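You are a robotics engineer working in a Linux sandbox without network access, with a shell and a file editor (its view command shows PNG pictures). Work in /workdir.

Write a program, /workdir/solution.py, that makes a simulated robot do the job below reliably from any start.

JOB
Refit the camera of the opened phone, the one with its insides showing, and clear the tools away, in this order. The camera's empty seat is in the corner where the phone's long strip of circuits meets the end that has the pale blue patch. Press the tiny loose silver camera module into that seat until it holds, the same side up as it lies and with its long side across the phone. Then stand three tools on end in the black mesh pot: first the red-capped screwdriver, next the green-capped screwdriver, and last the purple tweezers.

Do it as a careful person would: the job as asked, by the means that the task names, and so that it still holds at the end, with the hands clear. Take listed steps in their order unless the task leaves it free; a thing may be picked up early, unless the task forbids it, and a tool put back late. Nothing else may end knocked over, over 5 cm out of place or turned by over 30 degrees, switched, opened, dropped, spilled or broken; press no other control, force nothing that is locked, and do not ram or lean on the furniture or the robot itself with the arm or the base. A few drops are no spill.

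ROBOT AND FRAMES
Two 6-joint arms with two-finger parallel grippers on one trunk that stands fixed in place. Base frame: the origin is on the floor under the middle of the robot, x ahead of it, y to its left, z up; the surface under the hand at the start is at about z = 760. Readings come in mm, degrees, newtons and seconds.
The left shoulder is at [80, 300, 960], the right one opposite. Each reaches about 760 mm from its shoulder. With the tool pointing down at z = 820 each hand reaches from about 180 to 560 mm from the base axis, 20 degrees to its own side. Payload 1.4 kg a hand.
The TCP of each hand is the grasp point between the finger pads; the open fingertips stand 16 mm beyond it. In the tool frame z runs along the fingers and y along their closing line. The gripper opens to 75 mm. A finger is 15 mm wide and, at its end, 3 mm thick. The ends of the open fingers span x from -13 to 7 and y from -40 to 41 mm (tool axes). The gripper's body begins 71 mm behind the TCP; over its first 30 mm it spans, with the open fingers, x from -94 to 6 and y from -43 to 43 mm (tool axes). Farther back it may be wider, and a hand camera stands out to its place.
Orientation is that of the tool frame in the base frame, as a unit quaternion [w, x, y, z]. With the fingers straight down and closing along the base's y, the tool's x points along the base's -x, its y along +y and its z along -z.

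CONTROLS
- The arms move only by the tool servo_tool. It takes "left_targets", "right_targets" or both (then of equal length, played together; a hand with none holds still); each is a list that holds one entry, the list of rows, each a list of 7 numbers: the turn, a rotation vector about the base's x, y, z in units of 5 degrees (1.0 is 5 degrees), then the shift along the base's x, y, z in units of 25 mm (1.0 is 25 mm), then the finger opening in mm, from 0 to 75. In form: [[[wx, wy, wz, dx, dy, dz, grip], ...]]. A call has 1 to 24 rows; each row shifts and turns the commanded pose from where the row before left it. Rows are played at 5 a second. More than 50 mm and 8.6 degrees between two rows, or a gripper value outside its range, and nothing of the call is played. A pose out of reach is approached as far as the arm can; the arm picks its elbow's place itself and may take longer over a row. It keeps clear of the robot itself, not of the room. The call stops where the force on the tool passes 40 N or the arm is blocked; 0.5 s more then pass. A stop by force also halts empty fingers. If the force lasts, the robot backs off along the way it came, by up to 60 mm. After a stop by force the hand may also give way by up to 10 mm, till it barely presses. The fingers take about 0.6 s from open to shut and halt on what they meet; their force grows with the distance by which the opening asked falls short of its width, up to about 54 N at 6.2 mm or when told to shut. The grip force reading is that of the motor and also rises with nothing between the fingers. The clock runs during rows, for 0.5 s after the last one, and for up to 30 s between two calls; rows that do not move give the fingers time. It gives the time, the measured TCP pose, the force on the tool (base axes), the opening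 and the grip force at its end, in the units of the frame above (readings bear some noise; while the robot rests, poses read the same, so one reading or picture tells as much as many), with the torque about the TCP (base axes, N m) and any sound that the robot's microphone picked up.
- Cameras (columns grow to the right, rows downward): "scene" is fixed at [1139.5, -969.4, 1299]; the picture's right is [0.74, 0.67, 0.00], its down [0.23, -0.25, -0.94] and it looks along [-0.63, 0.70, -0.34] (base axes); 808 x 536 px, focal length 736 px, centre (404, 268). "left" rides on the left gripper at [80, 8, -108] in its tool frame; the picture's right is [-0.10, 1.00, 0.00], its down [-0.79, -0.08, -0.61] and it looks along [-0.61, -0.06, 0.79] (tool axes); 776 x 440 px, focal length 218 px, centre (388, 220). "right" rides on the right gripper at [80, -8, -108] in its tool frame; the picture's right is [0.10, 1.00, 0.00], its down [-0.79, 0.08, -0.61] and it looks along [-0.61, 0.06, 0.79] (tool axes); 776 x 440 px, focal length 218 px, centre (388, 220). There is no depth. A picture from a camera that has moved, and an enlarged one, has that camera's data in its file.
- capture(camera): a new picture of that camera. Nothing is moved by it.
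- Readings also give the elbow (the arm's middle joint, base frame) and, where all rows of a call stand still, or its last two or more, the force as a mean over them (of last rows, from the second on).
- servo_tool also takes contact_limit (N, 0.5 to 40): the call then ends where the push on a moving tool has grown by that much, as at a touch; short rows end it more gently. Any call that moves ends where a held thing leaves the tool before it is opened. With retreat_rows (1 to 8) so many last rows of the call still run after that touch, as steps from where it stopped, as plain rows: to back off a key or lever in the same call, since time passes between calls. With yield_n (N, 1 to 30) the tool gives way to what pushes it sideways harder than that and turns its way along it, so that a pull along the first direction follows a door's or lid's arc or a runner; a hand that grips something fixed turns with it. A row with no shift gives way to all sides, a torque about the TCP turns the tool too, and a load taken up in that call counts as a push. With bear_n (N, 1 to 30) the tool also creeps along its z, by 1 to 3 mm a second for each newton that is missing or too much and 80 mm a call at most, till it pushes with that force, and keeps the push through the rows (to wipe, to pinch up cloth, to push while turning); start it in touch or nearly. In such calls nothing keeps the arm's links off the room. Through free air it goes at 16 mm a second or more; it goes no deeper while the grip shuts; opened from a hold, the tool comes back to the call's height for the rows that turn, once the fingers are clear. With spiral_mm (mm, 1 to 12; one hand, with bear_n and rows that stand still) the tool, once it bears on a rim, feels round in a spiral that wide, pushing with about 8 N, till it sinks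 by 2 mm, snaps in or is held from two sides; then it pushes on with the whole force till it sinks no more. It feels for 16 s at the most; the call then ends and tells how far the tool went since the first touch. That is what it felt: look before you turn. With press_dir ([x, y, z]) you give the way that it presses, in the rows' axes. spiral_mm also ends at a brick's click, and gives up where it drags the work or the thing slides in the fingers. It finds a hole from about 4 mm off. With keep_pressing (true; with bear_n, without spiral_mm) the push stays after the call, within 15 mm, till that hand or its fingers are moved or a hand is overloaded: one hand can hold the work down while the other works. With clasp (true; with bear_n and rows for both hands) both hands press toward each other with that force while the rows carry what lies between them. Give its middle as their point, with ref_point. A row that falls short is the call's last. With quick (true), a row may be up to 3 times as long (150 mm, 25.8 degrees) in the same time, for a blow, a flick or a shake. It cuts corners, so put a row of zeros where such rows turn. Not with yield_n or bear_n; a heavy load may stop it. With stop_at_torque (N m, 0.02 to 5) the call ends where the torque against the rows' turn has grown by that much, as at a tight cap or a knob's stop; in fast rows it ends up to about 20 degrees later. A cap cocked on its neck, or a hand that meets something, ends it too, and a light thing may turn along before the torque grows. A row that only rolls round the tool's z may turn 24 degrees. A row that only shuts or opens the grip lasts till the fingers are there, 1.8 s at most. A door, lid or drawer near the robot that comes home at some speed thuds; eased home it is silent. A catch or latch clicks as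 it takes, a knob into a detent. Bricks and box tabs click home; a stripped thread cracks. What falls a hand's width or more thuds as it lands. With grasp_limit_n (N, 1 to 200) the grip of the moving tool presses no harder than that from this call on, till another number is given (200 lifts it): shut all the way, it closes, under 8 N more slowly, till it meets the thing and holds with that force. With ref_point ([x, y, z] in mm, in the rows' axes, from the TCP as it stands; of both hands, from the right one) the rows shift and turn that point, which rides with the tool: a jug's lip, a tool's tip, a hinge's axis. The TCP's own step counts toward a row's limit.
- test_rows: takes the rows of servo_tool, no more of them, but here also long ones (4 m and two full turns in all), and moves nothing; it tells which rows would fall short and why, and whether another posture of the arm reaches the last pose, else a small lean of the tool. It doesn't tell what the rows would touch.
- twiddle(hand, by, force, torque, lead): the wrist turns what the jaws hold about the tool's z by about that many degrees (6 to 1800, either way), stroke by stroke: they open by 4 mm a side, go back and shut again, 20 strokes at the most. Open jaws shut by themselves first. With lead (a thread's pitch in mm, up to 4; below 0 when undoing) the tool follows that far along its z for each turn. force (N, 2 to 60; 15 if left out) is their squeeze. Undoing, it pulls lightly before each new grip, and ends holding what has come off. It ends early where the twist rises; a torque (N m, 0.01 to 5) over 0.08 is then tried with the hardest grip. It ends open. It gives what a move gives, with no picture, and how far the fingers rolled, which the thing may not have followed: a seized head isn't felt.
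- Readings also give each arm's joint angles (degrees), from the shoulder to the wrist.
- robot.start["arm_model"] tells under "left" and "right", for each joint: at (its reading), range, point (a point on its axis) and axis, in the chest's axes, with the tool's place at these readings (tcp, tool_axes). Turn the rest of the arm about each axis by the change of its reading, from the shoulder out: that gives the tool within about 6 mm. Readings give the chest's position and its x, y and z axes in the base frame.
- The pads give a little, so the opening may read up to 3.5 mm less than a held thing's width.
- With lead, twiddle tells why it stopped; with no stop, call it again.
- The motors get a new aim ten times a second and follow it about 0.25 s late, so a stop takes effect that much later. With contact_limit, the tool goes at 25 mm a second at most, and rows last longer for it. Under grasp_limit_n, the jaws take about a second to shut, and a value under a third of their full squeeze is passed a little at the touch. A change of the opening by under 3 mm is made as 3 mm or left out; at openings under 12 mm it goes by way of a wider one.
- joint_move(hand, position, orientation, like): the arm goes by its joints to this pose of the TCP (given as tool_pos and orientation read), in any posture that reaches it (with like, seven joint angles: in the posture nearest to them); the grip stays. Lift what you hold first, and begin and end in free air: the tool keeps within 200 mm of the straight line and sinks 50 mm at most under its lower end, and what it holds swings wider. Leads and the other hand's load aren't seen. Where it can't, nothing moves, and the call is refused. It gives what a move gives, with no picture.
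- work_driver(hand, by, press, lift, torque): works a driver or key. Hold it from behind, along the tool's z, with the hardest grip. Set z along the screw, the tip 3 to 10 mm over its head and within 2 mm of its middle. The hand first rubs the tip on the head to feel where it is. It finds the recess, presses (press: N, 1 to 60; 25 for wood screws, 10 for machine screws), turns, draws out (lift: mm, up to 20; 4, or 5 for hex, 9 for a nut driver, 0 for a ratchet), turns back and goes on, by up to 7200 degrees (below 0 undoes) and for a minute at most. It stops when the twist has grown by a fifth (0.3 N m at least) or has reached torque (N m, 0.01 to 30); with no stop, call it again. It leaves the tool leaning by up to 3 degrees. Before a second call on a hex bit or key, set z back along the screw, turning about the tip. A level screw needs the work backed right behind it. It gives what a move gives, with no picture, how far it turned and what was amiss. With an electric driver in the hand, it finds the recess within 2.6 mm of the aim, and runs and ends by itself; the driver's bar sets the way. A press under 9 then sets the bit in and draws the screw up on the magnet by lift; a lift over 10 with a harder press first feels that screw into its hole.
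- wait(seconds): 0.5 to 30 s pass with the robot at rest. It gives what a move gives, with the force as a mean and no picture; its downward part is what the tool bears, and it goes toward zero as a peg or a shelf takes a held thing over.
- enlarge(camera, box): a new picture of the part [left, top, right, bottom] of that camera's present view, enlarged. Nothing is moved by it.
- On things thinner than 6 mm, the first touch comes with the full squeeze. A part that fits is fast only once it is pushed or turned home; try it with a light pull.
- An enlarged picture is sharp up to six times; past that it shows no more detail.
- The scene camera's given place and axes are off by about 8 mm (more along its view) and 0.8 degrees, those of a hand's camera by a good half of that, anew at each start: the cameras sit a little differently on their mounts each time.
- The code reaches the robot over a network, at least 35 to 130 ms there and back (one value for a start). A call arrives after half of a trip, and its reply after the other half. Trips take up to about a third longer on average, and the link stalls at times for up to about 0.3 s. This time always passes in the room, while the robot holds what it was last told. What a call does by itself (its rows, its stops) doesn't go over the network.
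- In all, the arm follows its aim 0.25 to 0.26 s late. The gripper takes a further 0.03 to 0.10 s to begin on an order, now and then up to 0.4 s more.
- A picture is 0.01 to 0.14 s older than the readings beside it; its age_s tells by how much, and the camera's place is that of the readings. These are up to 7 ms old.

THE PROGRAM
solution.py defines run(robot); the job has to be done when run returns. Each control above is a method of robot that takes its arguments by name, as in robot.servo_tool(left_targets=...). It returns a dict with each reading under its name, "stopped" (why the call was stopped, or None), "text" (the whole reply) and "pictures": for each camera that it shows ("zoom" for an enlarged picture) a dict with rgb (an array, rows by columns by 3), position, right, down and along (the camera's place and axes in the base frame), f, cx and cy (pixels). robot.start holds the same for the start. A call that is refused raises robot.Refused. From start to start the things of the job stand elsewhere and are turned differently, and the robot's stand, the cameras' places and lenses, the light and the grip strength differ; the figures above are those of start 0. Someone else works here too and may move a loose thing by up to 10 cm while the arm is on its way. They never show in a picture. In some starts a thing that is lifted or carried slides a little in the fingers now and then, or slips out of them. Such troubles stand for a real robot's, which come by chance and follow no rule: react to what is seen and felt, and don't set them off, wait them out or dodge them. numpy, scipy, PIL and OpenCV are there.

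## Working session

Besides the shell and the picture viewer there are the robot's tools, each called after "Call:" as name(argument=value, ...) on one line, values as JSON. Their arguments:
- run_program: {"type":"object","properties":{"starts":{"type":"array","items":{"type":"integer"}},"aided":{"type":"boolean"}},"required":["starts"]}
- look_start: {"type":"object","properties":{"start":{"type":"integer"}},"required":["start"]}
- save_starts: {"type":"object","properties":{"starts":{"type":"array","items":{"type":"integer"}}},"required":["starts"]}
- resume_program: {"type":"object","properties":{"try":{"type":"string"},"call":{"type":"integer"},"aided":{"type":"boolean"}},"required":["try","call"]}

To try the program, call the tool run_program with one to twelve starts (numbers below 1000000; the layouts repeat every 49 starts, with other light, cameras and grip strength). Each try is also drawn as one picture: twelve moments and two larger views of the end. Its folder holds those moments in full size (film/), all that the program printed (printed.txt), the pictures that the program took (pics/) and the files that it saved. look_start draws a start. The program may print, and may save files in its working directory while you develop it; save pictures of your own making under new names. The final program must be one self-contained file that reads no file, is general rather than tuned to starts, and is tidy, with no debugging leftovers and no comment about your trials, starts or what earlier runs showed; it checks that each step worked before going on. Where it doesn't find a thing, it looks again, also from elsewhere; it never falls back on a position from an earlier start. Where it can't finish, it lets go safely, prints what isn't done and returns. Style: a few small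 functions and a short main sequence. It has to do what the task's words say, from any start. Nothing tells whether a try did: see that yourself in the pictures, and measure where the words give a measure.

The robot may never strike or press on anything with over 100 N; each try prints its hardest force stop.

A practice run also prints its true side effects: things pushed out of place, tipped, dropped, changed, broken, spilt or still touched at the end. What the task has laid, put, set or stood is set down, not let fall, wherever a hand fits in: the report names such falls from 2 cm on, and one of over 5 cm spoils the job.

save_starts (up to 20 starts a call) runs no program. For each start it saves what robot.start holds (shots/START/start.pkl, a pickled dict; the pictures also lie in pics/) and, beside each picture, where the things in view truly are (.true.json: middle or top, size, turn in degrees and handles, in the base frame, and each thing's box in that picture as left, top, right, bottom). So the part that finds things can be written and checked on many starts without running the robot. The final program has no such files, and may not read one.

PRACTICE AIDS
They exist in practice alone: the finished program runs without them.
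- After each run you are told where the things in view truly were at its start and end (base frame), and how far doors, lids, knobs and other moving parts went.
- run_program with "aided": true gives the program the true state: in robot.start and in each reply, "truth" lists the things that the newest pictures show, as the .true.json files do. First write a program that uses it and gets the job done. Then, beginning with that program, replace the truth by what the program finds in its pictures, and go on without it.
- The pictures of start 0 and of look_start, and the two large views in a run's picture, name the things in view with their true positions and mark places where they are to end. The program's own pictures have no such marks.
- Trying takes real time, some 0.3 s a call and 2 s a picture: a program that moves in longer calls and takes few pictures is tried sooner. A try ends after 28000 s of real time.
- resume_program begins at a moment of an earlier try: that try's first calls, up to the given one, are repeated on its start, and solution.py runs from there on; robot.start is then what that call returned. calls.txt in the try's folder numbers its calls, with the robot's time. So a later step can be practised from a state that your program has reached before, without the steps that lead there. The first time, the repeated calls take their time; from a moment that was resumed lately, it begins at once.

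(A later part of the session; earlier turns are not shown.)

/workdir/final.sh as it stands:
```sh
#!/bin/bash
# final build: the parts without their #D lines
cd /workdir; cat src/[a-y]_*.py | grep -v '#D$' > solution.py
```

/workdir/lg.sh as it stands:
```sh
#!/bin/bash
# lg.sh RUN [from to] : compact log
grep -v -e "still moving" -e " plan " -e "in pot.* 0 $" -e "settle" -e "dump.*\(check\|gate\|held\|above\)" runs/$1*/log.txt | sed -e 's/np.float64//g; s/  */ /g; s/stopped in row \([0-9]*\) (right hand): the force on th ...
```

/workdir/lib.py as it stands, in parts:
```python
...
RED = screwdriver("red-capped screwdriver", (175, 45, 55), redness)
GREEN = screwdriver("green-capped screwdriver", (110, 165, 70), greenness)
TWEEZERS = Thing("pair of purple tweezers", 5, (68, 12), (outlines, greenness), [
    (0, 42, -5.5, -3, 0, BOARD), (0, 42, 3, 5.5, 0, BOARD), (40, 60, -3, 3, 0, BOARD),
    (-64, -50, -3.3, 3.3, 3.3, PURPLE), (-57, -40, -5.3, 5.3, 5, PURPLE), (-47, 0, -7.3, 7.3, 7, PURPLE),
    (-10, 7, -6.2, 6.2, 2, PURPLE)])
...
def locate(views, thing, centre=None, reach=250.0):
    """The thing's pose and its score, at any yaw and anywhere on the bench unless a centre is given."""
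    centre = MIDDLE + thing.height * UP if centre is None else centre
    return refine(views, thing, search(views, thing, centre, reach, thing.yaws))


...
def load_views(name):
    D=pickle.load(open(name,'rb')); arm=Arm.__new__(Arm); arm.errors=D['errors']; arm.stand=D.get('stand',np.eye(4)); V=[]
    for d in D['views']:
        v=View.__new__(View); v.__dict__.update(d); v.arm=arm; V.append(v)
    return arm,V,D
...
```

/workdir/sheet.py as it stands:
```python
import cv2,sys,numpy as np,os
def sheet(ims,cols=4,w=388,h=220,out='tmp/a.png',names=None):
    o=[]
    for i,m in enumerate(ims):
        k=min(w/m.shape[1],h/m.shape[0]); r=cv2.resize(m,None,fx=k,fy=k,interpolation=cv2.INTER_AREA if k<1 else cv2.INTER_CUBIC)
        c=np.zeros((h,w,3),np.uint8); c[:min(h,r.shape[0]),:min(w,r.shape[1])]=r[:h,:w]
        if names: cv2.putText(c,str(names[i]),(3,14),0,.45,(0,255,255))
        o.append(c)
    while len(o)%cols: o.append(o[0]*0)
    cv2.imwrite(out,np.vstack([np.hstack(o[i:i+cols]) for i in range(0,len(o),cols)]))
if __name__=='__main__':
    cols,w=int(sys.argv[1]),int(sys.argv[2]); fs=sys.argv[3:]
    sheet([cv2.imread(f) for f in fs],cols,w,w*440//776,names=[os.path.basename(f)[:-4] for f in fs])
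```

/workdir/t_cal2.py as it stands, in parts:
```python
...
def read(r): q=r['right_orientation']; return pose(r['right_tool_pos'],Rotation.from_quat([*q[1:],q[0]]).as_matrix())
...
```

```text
truly, parts that move: green swivel cap turns from 0 (shut) to 360 (open) degrees: -2.9 at the start, -13.1 to 4.8 on the way, -13.1 at the end; red swivel cap turns from 0 (shut) to 360 (open) degrees: -2.9 at the start, -9.7 to 14.4 on the way, 12.9 at the end; steel tweezers leg turns from 0 (shut) to 1 (open) degrees: -0 at the start, -0 to -0 on the way, -0 at the end; purple tweezers leg turns from 0 (shut) to 1 (open) degrees: -0 at the start, -0 to 1.1 on the way, -0 at the end; heating plate switch turns from -11 (shut) to 11 (open) degrees: -11 at the start, -11 to -11 on the way, -11 at the end; heating plate dial turns from 0 (shut) to 240 (open) degrees: 0 at the start, 0 to 0 on the way, 0 at the end; cracked black phone side key slides from 0 (shut) to 1 (open) mm: -0 at the start, -0 to -0 on the way, -0 at the end; opened phone side key slides from 0 (shut) to 1 (open) mm: -0 at the start, -0 to -0 on the way, -0 at the end
The job is done.

start 299: the program ran to its end; ended at 520 s after 380 calls; force stops 0; side effects: none; picture: runs/032_start299/film.png
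truly, at the start (base frame, mm): opened phone middle [328.0, -150.0, 763.0], turned 87.0 degrees; red-capped screwdriver middle [428.0, -267.0, 766.0], turned 87.0 degrees; pen pot middle [588.0, -185.0, 809.0], turned 89.0 degrees; green-capped screwdriver middle [432.0, -310.0, 766.0], turned 87.0 degrees; purple tweezers middle [553.0, -313.0, 766.0], turned 39.0 degrees; steel pry card middle [413.0, -310.0, 760.0], turned -138.0 degrees; green swivel cap middle [493.0, -302.0, 770.0], turned to -2.9 degrees (shut 0.0, open 360.0); red swivel cap middle [489.0, -259.0, 770.0], turned to -2.9 degrees (shut 0.0, open 360.0); heating plate switch middle [413.0, -418.0, 780.0], turned to -11.0 degrees (shut -11.0, open 11.0); steel tweezers leg middle [498.0, -329.0, 763.0], turned to -0.0 degrees (shut 0.0, open 1.0); steel tweezers middle [493.0, -325.0, 763.0], turned -154.0 degrees; purple tweezers leg middle [549.0, -313.0, 766.0], turned to -0.0 degrees (shut 0.0, open 1.0); opened phone side key middle [288.0, -188.0, 764.0], slid to -0.0 (shut 0.0, open 1.0); camera module middle [490.0, -170.0, 761.0], turned -82.0 degrees; tape roll middle [566.0, -370.0, 770.0], turned -160.0 degrees; bubble wrap middle [582.0, -366.0, 761.0], its own corners [[533.0, -314.0, 761.0], [527.0, -410.0, 761.0], [631.0, -418.0, 761.0], [637.0, -322.0, 761.0]], 100% lying open
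truly, at the end (base frame, mm): opened phone middle [328.0, -150.0, 763.0], turned 87.0 degrees; red-capped screwdriver middle [598.0, -169.0, 820.0], turned 53.0 degrees; pen pot middle [587.0, -186.0, 809.0], turned 88.0 degrees; green-capped screwdriver middle [604.0, -197.0, 820.0], turned -12.0 degrees; purple tweezers middle [589.0, -183.0, 816.0], turned 163.0 degrees; steel pry card middle [412.0, -311.0, 760.0], turned -138.0 degrees; heating plate switch middle [413.0, -418.0, 780.0], turned to -11.0 degrees (shut -11.0, open 11.0); camera module middle [306.0, -217.0, 763.0], turned -93.0 degrees; steel tweezers leg middle [498.0, -329.0, 763.0], turned to -0.0 degrees (shut 0.0, open 1.0); steel tweezers middle [493.0, -325.0, 763.0], turned -154.0 degrees; white phone middle [456.0, 79.0, 765.0], turned -85.0 degrees; yellowed phone case middle [456.0, 79.0, 765.0], turned -85.0 degrees; green swivel cap middle [621.0, -207.0, 879.0], turned to -0.4 degrees (shut 0.0, open 360.0); purple tweezers leg middle [590.0, -186.0, 818.0], turned to -0.0 degrees (shut 0.0, open 1.0); tape roll middle [569.0, -372.0, 770.0], turned -161.0 degrees; red swivel cap middle [607.0, -151.0, 879.0], turned to -1.8 degrees (shut 0.0, open 360.0)
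truly, parts that move: green swivel cap turns from 0 (shut) to 360 (open) degrees: -2.9 at the start, -3.5 to -0.4 on the way, -0.4 at the end; red swivel cap turns from 0 (shut) to 360 (open) degrees: -2.9 at the start, -2.9 to 2.4 on the way, -1.8 at the end; heating plate switch turns from -11 (shut) to 11 (open) degrees: -11 at the start, -11 to -11 on the way, -11 at the end; steel tweezers leg turns from 0 (shut) to 1 (open) degrees: -0 at the start, -0 to -0 on the way, -0 at the end; purple tweezers leg turns from 0 (shut) to 1 (open) degrees: -0 at the start, -0 to 1.1 on the way, -0 at the end; opened phone side key slides from 0 (shut) to 1 (open) mm: -0 at the start, -0 to -0 on the way, -0 at the end; heating plate dial turns from 0 (shut) to 240 (open) degrees: 0 at the start, 0 to 0 on the way, 0 at the end; cracked black phone side key slides from 0 (shut) to 1 (open) mm: -0 at the start, -0 to -0 on the way, -0 at the end
The job is done.

start 300: the program ran to its end; ended at 498 s after 349 calls; force stops 0; side effects: none; picture: runs/032_start300/film.png
truly, at the start (base frame, mm): opened phone middle [464.0, -142.0, 763.0], turned -83.0 degrees; red-capped screwdriver middle [478.0, -267.0, 766.0], turned 87.0 degrees; pen pot middle [649.0, -185.0, 809.0], turned -96.0 degrees; green-capped screwdriver middle [482.0, -310.0, 766.0], turned 87.0 degrees; purple tweezers middle [650.0, -269.0, 764.0], turned -3.0 degrees; steel pry card middle [463.0, -310.0, 760.0], turned -138.0 degrees; heating plate switch middle [463.0, -418.0, 780.0], turned to -11.0 degrees (shut -11.0, open 11.0); green swivel cap middle [543.0, -302.0, 770.0], turned to -2.9 degrees (shut 0.0, open 360.0); red swivel cap middle [539.0, -259.0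, 770.0], turned to -2.9 degrees (shut 0.0, open 360.0); steel tweezers leg middle [548.0, -329.0, 763.0], turned to -0.0 degrees (shut 0.0, open 1.0); steel tweezers middle [543.0, -325.0, 763.0], turned -154.0 degrees; camera module middle [540.0, -170.0, 761.0], turned -82.0 degrees; tape roll middle [616.0, -370.0, 770.0], turned -160.0 degrees; heating plate dial middle [464.0, -541.0, 788.0], turned to 0.0 degrees (shut 0.0, open 240.0); white phone middle [506.0, 79.0, 765.0], turned -85.0 degrees; yellowed phone case middle [506.0, 79.0, 765.0], turned -85.0 degrees
truly, at the end (base frame, mm): opened phone middle [464.0, -142.0, 763.0], turned -83.0 degrees; red-capped screwdriver middle [659.0, -167.0, 820.0], turned 57.0 degrees; pen pot middle [648.0, -185.0, 809.0], turned -97.0 degrees; green-capped screwdriver middle [651.0, -183.0, 813.0], turned -81.0 degrees; purple tweezers middle [645.0, -177.0, 818.0], turned -165.0 degrees; steel pry card middle [463.0, -310.0, 760.0], turned -138.0 degrees; heating plate switch middle [463.0, -418.0, 780.0], turned to -11.0 degrees (shut -11.0, open 11.0); steel tweezers leg middle [548.0, -329.0, 763.0], turned to -0.0 degrees (shut 0.0, open 1.0); steel tweezers middle [543.0, -325.0, 763.0], turned -154.0 degrees; white phone middle [506.0, 79.0, 765.0], turned -85.0 degrees; yellowed phone case middle [506.0, 79.0, 765.0], turned -85.0 degrees; camera module middle [475.0, -72.0, 763.0], turned -81.0 degrees; heating plate dial middle [464.0, -541.0, 788.0], turned to 0.0 degrees (shut 0.0, open 240.0); tape roll middle [616.0, -370.0, 770.0], turned -160.0 degrees; purple tweezers leg middle [646.0, -179.0, 821.0], turned to -0.0 degrees (shut 0.0, open 1.0); used phone battery middle [400.0, -555.0, 762.0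], turned -94.0 degrees
truly, parts that move: heating plate switch turns from -11 (shut) to 11 (open) degrees: -11 at the start, -11 to -11 on the way, -11 at the end; green swivel cap turns from 0 (shut) to 360 (open) degrees: -2.9 at the start, -6.5 to 15.7 on the way, 15.7 at the end; red swivel cap turns from 0 (shut) to 360 (open) degrees: -2.9 at the start, -3.7 to 0.2 on the way, -0.5 at the end; steel tweezers leg turns from 0 (shut) to 1 (open) degrees: -0 at the start, -0 to -0 on the way, -0 at the end; heating plate dial turns from 0 (shut) to 240 (open) degrees: 0 at the start, 0 to 0 on the way, 0 at the end; white phone side key slides from 0 (shut) to 1 (open) mm: -0 at the start, -0 to -0 on the way, -0 at the end; purple tweezers leg turns from 0 (shut) to 1 (open) degrees: -0 at the start, -0 to -0 on the way, -0 at the end; cracked black phone side key slides from 0 (shut) to 1 (open) mm: -0 at the start, -0 to -0 on the way, -0 at the end
The job is done.

start 301: the program ran to its end; ended at 467 s after 339 calls; force stops 0; side effects: none; picture: runs/032_start301/film.png
truly, at the start (base frame, mm): opened phone middle [368.0, -156.0, 763.0], turned -44.0 degrees; red-capped screwdriver middle [428.0, -267.0, 766.0], turned 87.0 degrees; pen pot middle [591.0, -202.0, 809.0], turned -64.0 degrees; green-capped screwdriver middle [432.0, -310.0, 766.0], turned 87.0 degrees; purple tweezers middle [429.0, -377.0, 764.0], turned -173.0 degrees; steel pry card middle [413.0, -310.0, 760.0], turned -138.0 degrees; purple tweezers leg middle [432.0, -380.0, 764.0], turned to -0.0 degrees (shut 0.0, open 1.0); green swivel cap middle [493.0, -302.0, 770.0], turned to -2.9 degrees (shut 0.0, open 360.0); red swivel cap middle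 [489.0, -259.0, 770.0], turned to -2.9 degrees (shut 0.0, open 360.0); heating plate switch middle [413.0, -418.0, 780.0], turned to -11.0 degrees (shut -11.0, open 11.0); steel tweezers leg middle [498.0, -329.0, 763.0], turned to -0.0 degrees (shut 0.0, open 1.0); steel tweezers middle [493.0, -325.0, 763.0], turned -154.0 degrees; camera module middle [490.0, -170.0, 761.0], turned -82.0 degrees; tape roll middle [566.0, -370.0, 770.0], turned -160.0 degrees; bubble wrap middle [582.0, -366.0, 761.0], its own corners [[533.0, -314.0, 761.0], [527.0, -410.0, 761.0], [630.0, -418.0, 761.0], [637.0, -322.0, 761.0]], 100% lying open; screen heating plate middle [511.0, -494.0, 771.0], turned -93.0 degrees
truly, at the end (base frame, mm): opened phone middle [368.0, -156.0, 763.0], turned -44.0 degrees; red-capped screwdriver middle [603.0, -186.0, 820.0], turned 46.0 degrees; pen pot middle [592.0, -203.0, 809.0], turned -64.0 degrees; green-capped screwdriver middle [606.0, -211.0, 819.0], turned 10.0 degrees; purple tweezers middle [592.0, -201.0, 816.0], turned -170.0 degrees; steel pry card middle [413.0, -310.0, 760.0], turned -138.0 degrees; heating plate switch middle [413.0, -418.0, 780.0], turned to -11.0 degrees (shut -11.0, open 11.0); steel tweezers leg middle [498.0, -329.0, 763.0], turned to -0.0 degrees (shut 0.0, open 1.0); steel tweezers middle [493.0, -325.0, 763.0], turned -154.0 degrees; green swivel cap middle [625.0, -224.0, 876.0], turned to 5.7 degrees (shut 0.0, open 360.0); purple tweezers leg middle [593.0, -198.0, 818.0], turned to -0.0 degrees (shut 0.0, open 1.0); tape roll middle [566.0, -370.0, 770.0], turned -160.0 degrees; white phone middle [456.0, 79.0, 765.0], turned -85.0 degrees; yellowed phone case middle [456.0, 79.0, 765.0], turned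 -85.0 degrees; red swivel cap middle [613.0, -169.0, 879.0], turned to 1.8 degrees (shut 0.0, open 360.0); camera module middle [331.0, -95.0, 763.0], turned -43.0 degrees
truly, parts that move: purple tweezers leg turns from 0 (shut) to 1 (open) degrees: -0 at the start, -0 to -0 on the way, -0 at the end; green swivel cap turns from 0 (shut) to 360 (open) degrees: -2.9 at the start, -2.9 to 5.7 on the way, 5.7 at the end; red swivel cap turns from 0 (shut) to 360 (open) degrees: -2.9 at the start, -4.7 to 2.1 on the way, 1.8 at the end; heating plate switch turns from -11 (shut) to 11 (open) degrees: -11 at the start, -11 to -11 on the way, -11 at the end; steel tweezers leg turns from 0 (shut) to 1 (open) degrees: -0 at the start, -0 to -0 on the way, -0 at the end; heating plate dial turns from 0 (shut) to 240 (open) degrees: 0 at the start, 0 to 0 on the way, 0 at the end; opened phone side key slides from 0 (shut) to 1 (open) mm: -0 at the start, -0 to -0 on the way, -0 at the end; cracked black phone side key slides from 0 (shut) to 1 (open) mm: -0 at the start, -0 to -0 on the way, -0 at the end
Trying again: stopped in row 7 (right hand): the held thing left the tool
The job is done.

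start 302: the program ran to its end; ended at 519 s after 375 calls; force stops 0; side effects: none; picture: runs/032_start302/film.png
truly, at the start (base frame, mm): opened phone middle [440.0, -205.0, 763.0], turned 102.0 degrees; red-capped screwdriver middle [478.0, -317.0, 766.0], turned 87.0 degrees; pen pot middle [629.0, -153.0, 809.0], turned -99.0 degrees; green-capped screwdriver middle [482.0, -360.0, 766.0], turned 87.0 degrees; purple tweezers middle [603.0, -363.0, 766.0], turned 39.0 degrees; steel pry card middle [463.0, -360.0, 760.0], turned -138.0 degrees; red swivel cap middle [539.0, -309.0, 770.0], turned to -2.9 degrees (shut 0.0, open 360.0); green swivel cap middle [543.0, -352.0, 770.0], turned to -2.9 degrees (shut 0.0, open 360.0); camera module middle [540.0, -220.0, 761.0], turned -82.0 degrees; heating plate switch middle [463.0, -468.0, 780.0], turned to -11.0 degrees (shut -11.0, open 11.0); steel tweezers leg middle [548.0, -379.0, 763.0], turned to -0.0 degrees (shut 0.0, open 1.0); steel tweezers middle [543.0, -375.0, 763.0], turned -154.0 degrees; purple tweezers leg middle [599.0, -363.0, 766.0], turned to -0.0 degrees (shut 0.0, open 1.0); tape roll middle [616.0, -420.0, 770.0], turned -160.0 degrees; bubble wrap middle [632.0, -416.0, 761.0], its own corners [[583.0, -364.0, 761.0], [577.0, -460.0, 761.0], [681.0, -468.0, 761.0], [687.0, -372.0, 761.0]], 100% lying open; cracked black phone middle [505.0, -54.0, 764.0], turned -88.0 degrees
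truly, at the end (base frame, mm): opened phone middle [440.0, -205.0, 763.0], turned 102.0 degrees; red-capped screwdriver middle [643.0, -154.0, 813.0], turned 22.0 degrees; pen pot middle [636.0, -151.0, 809.0], turned -98.0 degrees; green-capped screwdriver middle [633.0, -164.0, 813.0], turned -44.0 degrees; purple tweezers middle [632.0, -147.0, 819.0], turned -162.0 degrees; camera module middle [436.0, -276.0, 763.0], turned -79.0 degrees; steel pry card middle [463.0, -360.0, 760.0], turned -138.0 degrees; heating plate switch middle [463.0, -468.0, 780.0], turned to -11.0 degrees (shut -11.0, open 11.0); steel tweezers leg middle [548.0, -378.0, 763.0], turned to -0.0 degrees (shut 0.0, open 1.0); steel tweezers middle [543.0, -375.0, 763.0], turned -152.0 degrees; white phone middle [506.0, 29.0, 765.0], turned -85.0 degrees; yellowed phone case middle [506.0, 29.0, 765.0], turned -85.0 degrees; tape roll middle [616.0, -420.0, 770.0], turned -160.0 degrees; purple tweezers leg middle [635.0, -149.0, 821.0], turned to -0.0 degrees (shut 0.0, open 1.0); green swivel cap middle [667.0, -169.0, 865.0], turned to 18.7 degrees (shut 0.0, open 360.0); cracked black phone middle [505.0, -54.0, 764.0], turned -88.0 degrees
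truly, parts that move: red swivel cap turns from 0 (shut) to 360 (open) degrees: -2.9 at the start, -2.9 to 20.5 on the way, 20.3 at the end; green swivel cap turns from 0 (shut) to 360 (open) degrees: -2.9 at the start, -4.4 to 18.8 on the way, 18.7 at the end; heating plate switch turns from -11 (shut) to 11 (open) degrees: -11 at the start, -11 to -11 on the way, -11 at the end; steel tweezers leg turns from 0 (shut) to 1 (open) degrees: -0 at the start, -0 to -0 on the way, -0 at the end; purple tweezers leg turns from 0 (shut) to 1 (open) degrees: -0 at the start, -0 to 1.1 on the way, -0 at the end; heating plate dial turns from 0 (shut) to 240 (open) degrees: 0 at the start, 0 to 0 on the way, 0 at the end; white phone side key slides from 0 (shut) to 1 (open) mm: -0 at the start, -0 to -0 on the way, -0 at the end; cracked black phone side key slides from 0 (shut) to 1 (open) mm: -0 at the start, -0 to -0 on the way, -0 at the end
Trying again: the red-capped screwdriver is not to be seen
The job is done.

start 303: the program ran to its end; ended at 551 s after 379 calls; force stops 0; side effects: none; picture: runs/032_start303/film.png
truly, at the start (base frame, mm): opened phone middle [383.0, -153.0, 763.0], turned 54.0 degrees; red-capped screwdriver middle [428.0, -267.0, 766.0], turned 87.0 degrees; pen pot middle [584.0, -135.0, 809.0], turned 149.0 degrees; green-capped screwdriver middle [432.0, -310.0, 766.0], turned 87.0 degrees; purple tweezers middle [553.0, -313.0, 766.0], turned 39.0 degrees; steel pry card middle [413.0, -310.0, 760.0], turned -138.0 degrees; green swivel cap middle [493.0, -302.0, 770.0], turned to -2.9 degrees (shut 0.0, open 360.0); red swivel cap middle [489.0, -259.0, 770.0], turned to -2.9 degrees (shut 0.0,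 open 360.0); heating plate switch middle [413.0, -418.0, 780.0], turned to -11.0 degrees (shut -11.0, open 11.0); steel tweezers leg middle [498.0, -329.0, 763.0], turned to -0.0 degrees (shut 0.0, open 1.0); steel tweezers middle [493.0, -325.0, 763.0], turned -154.0 degrees; purple tweezers leg middle [549.0, -313.0, 766.0], turned to -0.0 degrees (shut 0.0, open 1.0); opened phone side key middle [329.0, -163.0, 764.0], slid to -0.0 (shut 0.0, open 1.0); camera module middle [490.0, -170.0, 761.0], turned -82.0 degrees; tape roll middle [566.0, -370.0, 770.0], turned -160.0 degrees; bubble wrap middle [582.0, -366.0, 761.0], its own corners [[533.0, -314.0, 761.0], [527.0, -410.0, 761.0], [631.0, -418.0, 761.0], [637.0, -322.0, 761.0]], 100% lying open
truly, at the end (base frame, mm): opened phone middle [383.0, -153.0, 763.0], turned 54.0 degrees; red-capped screwdriver middle [597.0, -118.0, 821.0], turned 105.0 degrees; pen pot middle [585.0, -135.0, 809.0], turned 150.0 degrees; green-capped screwdriver middle [585.0, -137.0, 813.0], turned -42.0 degrees; purple tweezers middle [581.0, -127.0, 819.0], turned -167.0 degrees; steel pry card middle [413.0, -311.0, 760.0], turned -138.0 degrees; heating plate switch middle [413.0, -418.0, 780.0], turned to -11.0 degrees (shut -11.0, open 11.0); steel tweezers leg middle [498.0, -329.0, 763.0], turned to -0.0 degrees (shut 0.0, open 1.0); steel tweezers middle [493.0, -325.0, 763.0], turned -154.0 degrees; camera module middle [327.0, -197.0, 763.0], turned -127.0 degrees; white phone middle [456.0, 79.0, 765.0], turned -85.0 degrees; yellowed phone case middle [456.0, 79.0, 765.0], turned -85.0 degrees; tape roll middle [566.0, -370.0, 770.0], turned -160.0 degrees; bubble wrap middle [582.0, -366.0, 761.0], its own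 corners [[533.0, -314.0, 761.0], [527.0, -410.0, 761.0], [631.0, -418.0, 761.0], [637.0, -322.0, 761.0]], 100% lying open; green swivel cap middle [617.0, -151.0, 865.0], turned to -26.6 degrees (shut 0.0, open 360.0); purple tweezers leg middle [581.0, -129.0, 822.0], turned to -0.0 degrees (shut 0.0, open 1.0)
truly, parts that move: green swivel cap turns from 0 (shut) to 360 (open) degrees: -2.9 at the start, -26.6 to -2.9 on the way, -26.6 at the end; red swivel cap turns from 0 (shut) to 360 (open) degrees: -2.9 at the start, -2.9 to -0.4 on the way, -2.7 at the end; heating plate switch turns from -11 (shut) to 11 (open) degrees: -11 at the start, -11 to -11 on the way, -11 at the end; steel tweezers leg turns from 0 (shut) to 1 (open) degrees: -0 at the start, -0 to -0 on the way, -0 at the end; purple tweezers leg turns from 0 (shut) to 1 (open) degrees: -0 at the start, -0 to 1.1 on the way, -0 at the end; opened phone side key slides from 0 (shut) to 1 (open) mm: -0 at the start, -0 to -0 on the way, -0 at the end; heating plate dial turns from 0 (shut) to 240 (open) degrees: 0 at the start, 0 to 0 on the way, 0 at the end; cracked black phone side key slides from 0 (shut) to 1 (open) mm: -0 at the start, -0 to -0 on the way, -0 at the end
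Trying again: the pair of purple tweezers is not where it should be
The job is done.

start 305: the program ran to its end; ended at 475 s after 335 calls; force stops 0; side effects: none; picture: runs/032_start305/film.png
truly, at the start (base frame, mm): opened phone middle [387.0, -155.0, 763.0], turned 0.0 degrees; red-capped screwdriver middle [378.0, -317.0, 766.0], turned 87.0 degrees; pen pot middle [542.0, -241.0, 809.0], turned -39.0 degrees; green-capped screwdriver middle [382.0, -360.0, 766.0], turned 87.0 degrees; purple tweezers middle [373.0, -416.0, 764.0], turned 180.0 degrees; red swivel cap middle [439.0, -309.0, 770.0], turned to -2.9 degrees (shut 0.0, open 360.0); green swivel cap middle [443.0, -352.0, 770.0], turned to -2.9 degrees (shut 0.0, open 360.0); steel pry card middle [363.0, -360.0, 760.0], turned -138.0 degrees; steel tweezers middle [443.0, -375.0, 763.0], turned -154.0 degrees; steel tweezers leg middle [448.0, -379.0, 763.0], turned to -0.0 degrees (shut 0.0, open 1.0); camera module middle [440.0, -220.0, 761.0], turned -82.0 degrees; purple tweezers leg middle [375.0, -419.0, 764.0], turned to -0.0 degrees (shut 0.0, open 1.0); heating plate switch middle [363.0, -468.0, 780.0], turned to -11.0 degrees (shut -11.0, open 11.0); tape roll middle [516.0, -420.0, 770.0], turned -160.0 degrees; bubble wrap middle [532.0, -416.0, 761.0], its own corners [[483.0, -364.0, 761.0], [477.0, -460.0, 761.0], [580.0, -468.0, 761.0], [587.0, -372.0, 761.0]], 100% lying open; cracked black phone middle [405.0, -54.0, 764.0], turned -88.0 degrees
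truly, at the end (base frame, mm): opened phone middle [387.0, -155.0, 763.0], turned 0.0 degrees; red-capped screwdriver middle [557.0, -230.0, 819.0], turned 67.0 degrees; pen pot middle [543.0, -241.0, 809.0], turned -39.0 degrees; green-capped screwdriver middle [554.0, -252.0, 819.0], turned 27.0 degrees; purple tweezers middle [544.0, -241.0, 816.0], turned -176.0 degrees; steel pry card middle [363.0, -361.0, 760.0], turned -138.0 degrees; green swivel cap middle [572.0, -267.0, 876.0], turned to -11.3 degrees (shut 0.0, open 360.0); steel tweezers middle [443.0, -375.0, 763.0], turned -155.0 degrees; steel tweezers leg middle [448.0, -379.0, 763.0], turned to -0.0 degrees (shut 0.0, open 1.0); purple tweezers leg middle [546.0, -243.0, 818.0], turned to -0.0 degrees (shut 0.0, open 1.0); red swivel cap middle [572.0, -215.0, 878.0], turned to -5.4 degrees (shut 0.0, open 360.0); heating plate switch middle [363.0, -469.0, 780.0], turned to -11.0 degrees (shut -11.0, open 11.0); tape roll middle [516.0, -420.0, 770.0], turned -160.0 degrees; camera module middle [319.0, -136.0, 763.0], turned -178.0 degrees; bubble wrap middle [532.0, -416.0, 761.0], its own corners [[483.0, -364.0, 761.0], [477.0, -460.0, 761.0], [581.0, -468.0, 761.0], [587.0, -372.0, 761.0]], 100% lying open; white phone middle [406.0, 29.0, 765.0], turned -85.0 degrees
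truly, parts that move: red swivel cap turns from 0 (shut) to 360 (open) degrees: -2.9 at the start, -6.4 to -2.9 on the way, -5.4 at the end; green swivel cap turns from 0 (shut) to 360 (open) degrees: -2.9 at the start, -11.3 to -2.8 on the way, -11.3 at the end; steel tweezers leg turns from 0 (shut) to 1 (open) degrees: -0 at the start, -0 to -0 on the way, -0 at the end; purple tweezers leg turns from 0 (shut) to 1 (open) degrees: -0 at the start, -0 to -0 on the way, -0 at the end; heating plate switch turns from -11 (shut) to 11 (open) degrees: -11 at the start, -11 to -11 on the way, -11 at the end; white phone side key slides from 0 (shut) to 1 (open) mm: -0 at the start, -0 to -0 on the way, -0 at the end; cracked black phone side key slides from 0 (shut) to 1 (open) mm: -0 at the start, -0 to -0 on the way, -0 at the end; heating plate dial turns from 0 (shut) to 240 (open) degrees: 0 at the start, 0 to 0 on the way, 0 at the end
Trying again: the fingers missed the pair of purple tweezers
The job is done.
```

```bash
cd /workdir && cp -r src tmp/src_v7; ./lg.sh 032_start294 80 200 | cut -c1-190 | head -50; tail -n +1 runs/032_start294/calls.txt | awk 'NR>95 && NR<125' | cut -c1-220
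```

```text
90 dump 2 over
90 find pot [ 624.75 -193.82 766. ] yaw 2.3 0.91
90 dump 3 scene
90 foot seen 1.0
90 find phone [ 420.18 -158.85 763. ] yaw 144.3 0.74
90 find module [ 539.07 -167.9 763. ] yaw 8.1 0.79
90 module in seat [-80.99 34.35 0. ] yaw 133.8
90 grip [-0. -0. 13.] yaw -90.0 (0, 0, 16, 28) goal [ 463.93 -213.65 772. ] yaw -125.7 True
103 dump 4 scene
103 pot bared 0
107 confirm camera module [ 0.89 -0.57 0. ] yaw 0.4 0.99
107 dump 5 confirm
110 step [ 0.29 -0.25 8.27] [-7.2, -2.5, -0.1]
111 step [ 0.11 -0.51 6.04] [-6.3, -1.7, 1.1]
112 step [ 0.89 -0.22 4.7 ] [-2.1, 0.2, 1.3]
113 step [ 0.44 -0.51 1.98] [-2.4, 0.2, 1.4]
114 bear 3 tip [ 541.14 -168.59 760.46] w 28.0 [1.6, 1.1, 4.4] []
114 touch [ 1.2 -0.24 0.46]
117 shut [ 1.98 0.5 -0.42] 16.0
117 dump 6 scene
117 pot bared 0
117 carry 38.0 [ 473.68 -220.65 791.46] yaw 144.3 lifts [12. 12. 12. -0. -0. -0. -0. -0. -0. -0. -0. -0. -0.]
133 TROUBLE stopped in row 3 (right hand): the held thing left the tool [] [ 474.24 -217.29 792.52] yaw 145.0 0.0
157 dump 7 over
157 find pot [ 624.08 -193.65 766. ] yaw -1.0 0.89
157 dump 8 scene
157 foot seen 1.0
157 find phone [ 419.81 -158.81 763. ] yaw 144.2 0.73
157 find module [ 325.19 -207.58 763. ] yaw 92.2 0.49
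166 dump 9 seek
166 seek module [ 477.06 -173.68 765. ] yaw 55.2 0.57
168 dump 10 seek
168 seek module [ 477.46 -173.21 765. ] yaw 55.4 0.59
174 dump 11 seek
174 seek module [ 292.91 -153.1 765. ] yaw 145.3 0.57
178 dump 12 seek
178 seek module [ 413.55 -152.39 765. ] yaw 139.6 0.61
184 dump 13 seek
184 seek module [ 582.78 -196.97 765. ] yaw 93.2 0.57
184 TROUBLE the camera module is not to be seen [] [ 500.25 -176.72 889.84] yaw -123.1 0.0
96 149.2 s wait
97 149.3 s capture
98 151.6 s servo_tool
99 152.7 s wait
100 152.8 s capture
101 156.0 s servo_tool
102 157.1 s wait
103 157.2 s capture
104 163.5 s servo_tool
105 164.6 s wait
106 165.7 s wait
107 165.8 s enlarge
108 167.2 s servo_tool
109 168.4 s wait
110 168.4 s enlarge
111 172.7 s servo_tool
112 173.8 s wait
113 173.8 s enlarge
114 177.1 s servo_tool
115 178.2 s wait
116 178.3 s enlarge
117 182.9 s servo_tool
118 184.0 s wait
119 184.1 s enlarge
120 188.4 s servo_tool
121 189.5 s wait
122 189.6 s capture
123 189.7 s capture
124 193.3 s servo_tool
```

```bash
cd /workdir && ./lg.sh 032_start248 130 420 | grep -v "step\|dump\|bared\|foot" | cut -c1-170; ./lg.sh 032_start248 420 800 | grep -B4 "TROUBLE" | cut -c1-170
```

```text
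132 bear 3 tip [ 567.05 -199.24 761.31] w 9.4 [4.4, 1.9, 4.3] []
132 touch [0.65 0.36 0.73]
161 find pot [ 646.46 -109.73 766. ] yaw 0.3 0.91
161 find phone [ 459.97 -130.32 763. ] yaw 21.3 0.67
161 find module [ 563.4 -196.88 763. ] yaw 108.3 0.73
161 module in seat [-118.62 -139.64 0. ] yaw -3.0
161 grip [-0. 0. 13.] yaw 180.0 (0, 0, 10, 22) goal [ 390.18 -137.17 772. ] yaw 111.3 True
182 confirm camera module [-1.64 -2.34 0. ] yaw 0.0 0.98
187 bear 3 tip [ 566.75 -197.73 757.15] w 22.4 [-3.8, -0.6, 4.6] []
187 touch [ 0.69 -0.01 -2.85]
190 shut [-2.1 -1. 0.02] 9.4
190 carry 10.73 [ 385.82 -125.99 791. ] yaw -68.7 lifts [ 0. -0. -0. -0. -0. -0. -0. -0. -0. -0. -0. 7. 7.]
204 confirm seat [-1.36 0.55 0. ] yaw 0.1 0.97
204 confirm camera module [-1. 0.49 -0. ] yaw -0.6 0.94
210 drop miss [ 0.39 -0.23 -1.19] dir [ 0.38 -0.93]
214 confirm camera module [2.21 4.22 0. ] yaw 1.5 0.99
214 module in seat [2.21 4.22 3. ] yaw 1.5
214 TROUBLE the camera module has missed its seat [] [ 390.86 -137.54 818.4 ] yaw -68.3 15.4
238 find pot [ 645.86 -110.89 766. ] yaw 1.4 0.92
238 find phone [ 454.88 -132.48 763. ] yaw 20.9 0.67
238 find module [ 571.19 -320.8 763. ] yaw 24.3 0.45
246 seek module [ 385.38 -138.48 765. ] yaw 113.1 0.94
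246 module in seat [ 0.31 -0.54 1.5 ] yaw 2.3
246 press [ 385.44 -138.33 780.5 ] yaw 113.2 0
257 confirm camera module [-0.11 -0.64 0. ] yaw -0.2 0.94
263 bear 3 tip [ 386.36 -137.04 764.25] w 0.0 [-3.8, -0.8, 4.9] []
263 touch [ 0.62 1.18 -0.25]
266 bear 10 tip [ 387. -135.51 762.3 ] w 0.0 [-4.9, -3.6, 12.3] []
268 bear 18 tip [ 386.8 -134.83 761.24] w 0.0 [-6.5, -5.1, 19.2] []
271 bear 30 tip [ 386.69 -134.42 759.45] w 0.0 [-7.8, -5.9, 29.0] []
274 bear 1 tip [ 387.46 -135.19 762.71] w 0.0 [1.9, -2.4, 7.9] []
276 bear 1 tip [ 387.25 -136.57 762.58] w 0.0 [2.9, 1.5, 5.8] []
279 TROUBLE the camera module has not snapped in [] [ 387.64 -144.84 810.68] yaw 113.2 0.0
302 find pot [ 645.59 -111.07 766. ] yaw 1.9 0.92
302 find phone [ 450.69 -133.88 763. ] yaw 22.7 0.68
302 find module [ 571.92 -320.66 763. ] yaw 25.1 0.45
309 seek module [ 380. -143.14 765. ] yaw 112.4 0.89
309 module in seat [-0.31 1.15 1.54] yaw -0.3
309 press [ 380.14 -143.12 780.54] yaw 112.4 0
316 confirm camera module [ 0.42 -0.42 0. ] yaw 0.1 0.94
325 bear 3 tip [ 380.24 -141.93 763.18] w 0.0 [-1.6, -0.8, 5.1] []
325 touch [ 0.18 0.77 -1.36]
328 bear 10 tip [ 379.67 -141.09 762.5 ] w 0.0 [-3.6, -2.1, 11.7] []
330 bear 18 tip [ 379.37 -140.64 761.3 ] w 0.0 [-6.4, -4.2, 19.1] []
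333 bear 1 tip [ 379.52 -140.62 762.78] w 0.0 [-1.5, -2.6, 6.3] []
337 confirm camera module [ 0.52 -0.91 0. ] yaw 0.1 0.94
358 find pot [ 645.17 -110.65 766. ] yaw 0.1 0.93
358 find red [ 519.53 -256.11 767. ] yaw -172.0 0.83
358 grip [-29.19 -0. 10.1 ] yaw -0.0 (-30, 10, 9.5, 22) goal [ 648.65 -105.1 840.2 ] yaw -122.1 True
368 confirm red [-1.2 -0.37 0. ] yaw 0.3 0.67
373 bear 3 tip [ 551.2 -250.85 758.4 ] w 22.0 [-2.3, 0.1, 4.0] []
373 touch [-0.91 0.1 -2.91]
376 shut [ 0.21 0.66 -0.09] 6.6
391 lowered 25 [-0.98 0.54 21.67] 6.6 []
392 lowered 0 [-0.21 0.48 3.89] 6.6 []
392 inserted 0 [-0.21 0.48 3.89] 6.6 []
549 dump 44 scene
549 pot bared 0
554 confirm pair of purple tweezers [ 4.67 -4.83 0. ] yaw -1.7 0.71
554 dump 45 confirm
554 TROUBLE a pose is out of reach [] [ 639.41 -293.53 808.62] yaw -139.2 26.9
--
584 dump 48 scene
584 pot bared 0
590 confirm pair of purple tweezers [ 6.13 -5.32 0. ] yaw -1.4 0.7
590 dump 49 confirm
590 TROUBLE a pose is out of reach [] [ 643.52 -294.8 806.76] yaw -138.8 26.9
```

```bash
cd /workdir && ./lg.sh 032_start302 0 900 | grep -v "step\|dump\|bared\|foot" | grep -B14 -A6 TROUBLE | cut -c1-150; echo; ./lg.sh 032_start305 0 900 | grep -v "dump\|bared\|foot" | grep -B10 -A6 TROUBLE | cut -c1-150; grep -h "inserted" runs/032*/log.txt | tr -d '[]' | awk '{printf "%s:%.0f,%.0f,%.0f ", $3,$4,$5,$6}'
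```

```text
156 bear 1 tip [ 446.91 -283.05 762.36] w 0.7 [-1.2, -0.2, 6.7] []
160 confirm camera module [-0.59 0.68 0. ] yaw 0.3 0.96
178 find pot [ 640.02 -159.51 766. ] yaw 7.2 0.91
178 find red [ 497.93 -323.92 767. ] yaw -173.3 0.79
178 grip [-30. -0. 9.] yaw -0.0 (-30, 0, 9.5, 22) goal [ 645.57 -151.97 841.56] yaw -126.4 True
188 confirm red [-0.87 -0.36 0. ] yaw 0.9 0.71
194 bear 3 tip [ 529.73 -319.3 759.01] w 21.6 [-2.8, -0.1, 4.1] []
194 touch [ 1.32 0.17 -0.99]
196 shut [-0.67 -1.03 -0.16] 6.9
210 lowered 25 [ 1.31 -0.58 24.41] 6.9 []
212 lowered 0 [-0.31 -1.36 0.89] 6.9 []
212 inserted 0 [-0.31 -1.36 0.89] 6.9 []
240 find pot [ 640.28 -160.32 766. ] yaw 3.1 0.89
240 find red [638.64 -58.05 767. ] yaw 1.0 0.52
240 TROUBLE the red is not to be seen [] [ 527.65 -159.15 946.71] yaw -162.5 20.9
261 find pot [ 640.77 -160.43 766. ] yaw 0.4 0.9
261 in pot red 995 [ 651.39 -139.89 871.15]
282 find pot [ 639.48 -160.41 766. ] yaw -0.5 0.89
282 in pot red 356 [ 669.28 -126.38 861.43]
282 find green [ 501.05 -367.09 767. ] yaw -174.8 0.66
282 grip [-30. -0. 9.] yaw -0.0 (-30, 0, 9.5, 22) goal [ 647.87 -164.58 835.56] yaw 153.5 True

353 in pot green 1221 [ 578.09 -268.6 874.24]
353 find pair of purple tweezers [ 377.12 -418.19 765. ] yaw 179.5 0.88
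353 grip [-30. -0. 11.] yaw -0.0 (-30, 0, 15, 27) goal [ 549.47 -241.47 841.56] yaw -153.3 True
364 confirm pair of purple tweezers [-1. -0.69 0. ] yaw -0.2 0.9
365 step [-0.28 -0.93 7.84] [-5.3, 0.9, 1.8]
366 step [-0.94 -0.55 6.02] [-3.4, 0.3, 1.2]
367 step [-2.23 -0.01 2.03] [-8.3, 1.8, 1.2]
369 bear 3 tip [ 406.65 -418.14 761.77] w 26.9 [-3.6, 1.2, 4.6] []
369 touch [-1.26 -0.31 1.77]
371 shut [ 1.48 -2.04 -0.4 ] 0.0
375 TROUBLE the fingers missed the pair of purple tweezers [] [ 410.27 -418.47 802.38] yaw 179.3 12.1
399 find pot [ 547.17 -242.49 766. ] yaw 1.8 0.87
399 in pot red 1309 [ 579.78 -215.65 875.83]
399 in pot green 839 [ 577.8 -268.74 874.67]
399 find pair of purple tweezers [ 392.92 -442.52 765. ] yaw 172.5 0.86
399 grip [-30. -0. 11.] yaw -0.0 (-30, 0, 15, 27) goal [ 549.52 -242.21 841.56] yaw -173.3 True
410 confirm pair of purple tweezers [-0.71 -1.86 0. ] yaw 0.9 0.88
0:-0,0,4 0:-2,-2,-6 0:1,-0,2 0:-0,-1,1 0:0,-2,2 0:-0,1,-1 0:-1,-0,0 0:0,-1,1 0:1,-1,0 0:-0,1,-0 0:1,-1,-0 0:-1,2,1 0:1,-1,-1 0:0,-1,-1 0:0,-1,-1 0:-1,-1,2 0:1,-1,-1 0:-1,0,-2 0:0,1,0 0:-0,-0,-0 0:1,1,1 0:-1,1,1 0:-0,-1,1 0:1,1,-0 0:-0,-1,1 0:-0,-2,0 0:0,1,-0 0:-1,-0,-1 0:0,-1,1 0:1,-0,1 0:0,-0,-1 0:1,-2,1 0:-1,2,2 
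```

```bash
cd /workdir && cat crop.py | head -20; python crop.py 25 300 3 032_start294:seek:481,-223,763 2>&1 | tail -3
```

```text
# python crop.py RUN tag x,y,z half n cols : crops of the dumps about a point -> tmp/a.png
import sys,glob
from lib import *
from sheet import sheet
a=sys.argv; ims=[];names=[]; half,n,cols=float(a[1]),int(a[2]),int(a[3])
for spec in a[4:]:
  run,tag,p=spec.split(':'); p=np.array(eval(p),float)
  k=0
  for f in sorted(glob.glob('runs/%s/v*%s*.pkl'%(run,tag))):
    v=load_views(f)[1][0]; c=v.pixels(p); r=half*v.lens[0,0]/np.linalg.norm(v.camera()[:3,3]-p)
    if (c<0).any() or c[0]>776 or c[1]>440: continue
    ims.append(cv2.warpAffine(v.rgb[...,::-1].copy(),np.array([[130/r,0,130-c[0]*130/r],[0,130/r,130-c[1]*130/r]]),(260,260),flags=cv2.INTER_CUBIC)); names.append(run[-3:]+' '+f.split('/')[-1][:4]); k+=1
    if k==n: break
sheet(ims,cols,260,260,names=names)
```

View /workdir/tmp/a.png

```text
read_image /workdir/tmp/a.png failed: ret.returncode=1, ret.stderr=b'convert: the picture is 780x4940 pixels; each side may be at most 4096\n'
```

```bash
cd /workdir && cat > t_false.py <<'E'
from lib import *
import glob
out=[]
for r in sorted(glob.glob('runs/03[12]*')+glob.glob('runs/025*')):
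    if 'job is done' not in open(r+'/printed.txt').read(): continue
    f=sorted(glob.glob(r+'/v*_over.pkl'))[-1]; arm,V,D=load_views(f)
    res=[locate(V,t) for t in (RED,GREEN,TWEEZERS)]
    out.append([s for _,s in res])
    if max(out[-1])>.5: print(r,[(p[:2,3].round(),round(s,2)) for p,s in res])
print(np.percentile(out,[0,50,90,100],axis=0))
E
python t_false.py
```

```text
runs/025_start214 [(array([ 406., -327.]), np.float64(0.57)), (array([ 700., -100.]), np.float64(0.55)), (array([ 644., -156.]), np.float64(0.42))]
runs/025_start216 [(array([ 332., -208.]), np.float64(0.57)), (array([ 574., -521.]), np.float64(0.49)), (array([ 574., -469.]), np.float64(0.3))]
runs/025_start219 [(array([ 397., -315.]), np.float64(0.58)), (array([ 426., -287.]), np.float64(0.54)), (array([ 588., -400.]), np.float64(0.31))]
runs/025_start220 [(array([616., -83.]), np.float64(0.59)), (array([ 521., -460.]), np.float64(0.5)), (array([ 595., -141.]), np.float64(0.56))]
runs/025_start221 [(array([ 391., -326.]), np.float64(0.56)), (array([ 572., -469.]), np.float64(0.5)), (array([ 577., -415.]), np.float64(0.35))]
runs/025_start222 [(array([ 400., -373.]), np.float64(0.57)), (array([ 585., -519.]), np.float64(0.51)), (array([ 589., -468.]), np.float64(0.32))]
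runs/025_start223 [(array([ 339., -324.]), np.float64(0.57)), (array([ 267., -234.]), np.float64(0.55)), (array([ 529., -416.]), np.float64(0.31))]
runs/025_start224 [(array([ 391., -324.]), np.float64(0.6)), (array([ 575., -466.]), np.float64(0.49)), (array([ 652., -187.]), np.float64(0.62))]
runs/025_start225 [(array([683., -83.]), np.float64(0.66)), (array([ 584., -470.]), np.float64(0.5)), (array([ 585., -418.]), np.float64(0.37))]
runs/025_start226 [(array([ 302., -366.]), np.float64(0.56)), (array([ 531., -462.]), np.float64(0.51)), (array([ 542., -407.]), np.float64(0.26))]
runs/025_start229 [(array([ 447., -372.]), np.float64(0.58)), (array([ 397., -189.]), np.float64(0.5)), (array([ 561., -466.]), np.float64(0.31))]
runs/025_start230 [(array([ 791., -171.]), np.float64(0.55)), (array([ 343., -176.]), np.float64(0.61)), (array([ 577., -466.]), np.float64(0.32))]
runs/031_start245 [(array([ 448., -322.]), np.float64(0.58)), (array([ 636., -467.]), np.float64(0.52)), (array([ 697., -178.]), np.float64(0.46))]
runs/031_start249 [(array([ 341., -179.]), np.float64(0.55)), (array([ 788., -166.]), np.float64(0.68)), (array([ 574., -416.]), np.float64(0.27))]
runs/031_start255 [(array([ 393., -329.]), np.float64(0.58)), (array([ 578., -476.]), np.float64(0.49)), (array([ 249., -291.]), np.float64(0.49))]
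runs/031_start260 [(array([ 387., -318.]), np.float64(0.57)), (array([ 789., -130.]), np.float64(0.61)), (array([ 636., -178.]), np.float64(0.45))]
runs/031_start267 [(array([ 411., -323.]), np.float64(0.57)), (array([ 596., -471.]), np.float64(0.51)), (array([ 608., -417.]), np.float64(0.35))]
runs/031_start268 [(array([ 397., -315.]), np.float64(0.56)), (array([ 581., -457.]), np.float64(0.5)), (array([ 288., -178.]), np.float64(0.36))]
runs/031_start273 [(array([ 391., -321.]), np.float64(0.6)), (array([ 576., -465.]), np.float64(0.5)), (array([ 580., -412.]), np.float64(0.35))]
runs/031_start284 [(array([ 378., -323.]), np.float64(0.57)), (array([ 564., -471.]), np.float64(0.52)), (array([ 573., -417.]), np.float64(0.33))]
runs/031_start287 [(array([ 400., -323.]), np.float64(0.56)), (array([ 585., -469.]), np.float64(0.49)), (array([ 597., -415.]), np.float64(0.36))]
runs/031_start289 [(array([ 292., -380.]), np.float64(0.59)), (array([ 290., -412.]), np.float64(0.52)), (array([ 628., -104.]), np.float64(0.37))]
runs/031_start290 [(array([ 381., -318.]), np.float64(0.56)), (array([554., -16.]), np.float64(0.47)), (array([ 570., -409.]), np.float64(0.33))]
runs/032_start248 [(array([ 477., -313.]), np.float64(0.58)), (array([ 666., -452.]), np.float64(0.5)), (array([200., -52.]), np.float64(0.36))]
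runs/032_start267 [(array([ 411., -325.]), np.float64(0.57)), (array([ 704., -120.]), np.float64(0.56)), (array([ 662., -109.]), np.float64(0.51))]
runs/032_start290 [(array([668., -87.]), np.float64(0.58)), (array([ 565., -465.]), np.float64(0.52)), (array([ 571., -409.]), np.float64(0.32))]
runs/032_start295 [(array([ 699., -156.]), np.float64(0.58)), (array([ 623., -465.]), np.float64(0.49)), (array([ 638., -405.]), np.float64(0.36))]
runs/032_start296 [(array([ 340., -318.]), np.float64(0.56)), (array([ 520., -462.]), np.float64(0.5)), (array([ 519., -414.]), np.float64(0.26))]
runs/032_start299 [(array([ 694., -164.]), np.float64(0.55)), (array([ 793., -128.]), np.float64(0.58)), (array([ 673., -108.]), np.float64(0.56))]
runs/032_start300 [(array([ 456., -333.]), np.float64(0.6)), (array([ 644., -483.]), np.float64(0.5)), (array([221., -54.]), np.float64(0.41))]
runs/032_start301 [(array([ 721., -164.]), np.float64(0.58)), (array([ 606., -401.]), np.float64(0.46)), (array([ 693., -136.]), np.float64(0.56))]
runs/032_start302 [(array([ 455., -377.]), np.float64(0.56)), (array([669., -57.]), np.float64(0.46)), (array([ 712., -141.]), np.float64(0.48))]
runs/032_start303 [(array([ 388., -321.]), np.float64(0.57)), (array([ 417., -292.]), np.float64(0.53)), (array([ 280., -139.]), np.float64(0.51))]
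runs/032_start305 [(array([ 676., -116.]), np.float64(0.62)), (array([ 303., -447.]), np.float64(0.5)), (array([ 692., -143.]), np.float64(0.59))]
[[0.55 0.46 0.26]
 [0.57 0.5  0.36]
 [0.6  0.57 0.56]
 [0.66 0.68 0.62]]
```

```bash
cd /workdir && python crop.py 25 5 5 032_start294:seek:481,-223,763 026_start238:seek:0,0,0 2>&1 | tail -3; grep -h "camera module middle" -o runs/026_start238/*.txt | head -1; ls runs/026_start238 | head -8; grep "seek module\|TROUBLE" runs/026_start238/log.txt | head -4
```

```text
calls.txt
film
film.png
log.txt
pics
printed.txt
solution.py
v001_survey.pkl
117 TROUBLE stopped in row 11 (right hand): the held thing left the tool; the commanded pose is now the measured one [] [ 502.64 -114.74  818.54] yaw 145.7 0.0
147 seek module [387.88  -1.63 765.  ] yaw 2.3 0.58
152 seek module [ 570.46 -112.19  765.  ] yaw 98.8 0.53
157 seek module [ 542.42 -307.75  765.  ] yaw 31.0 0.62
```

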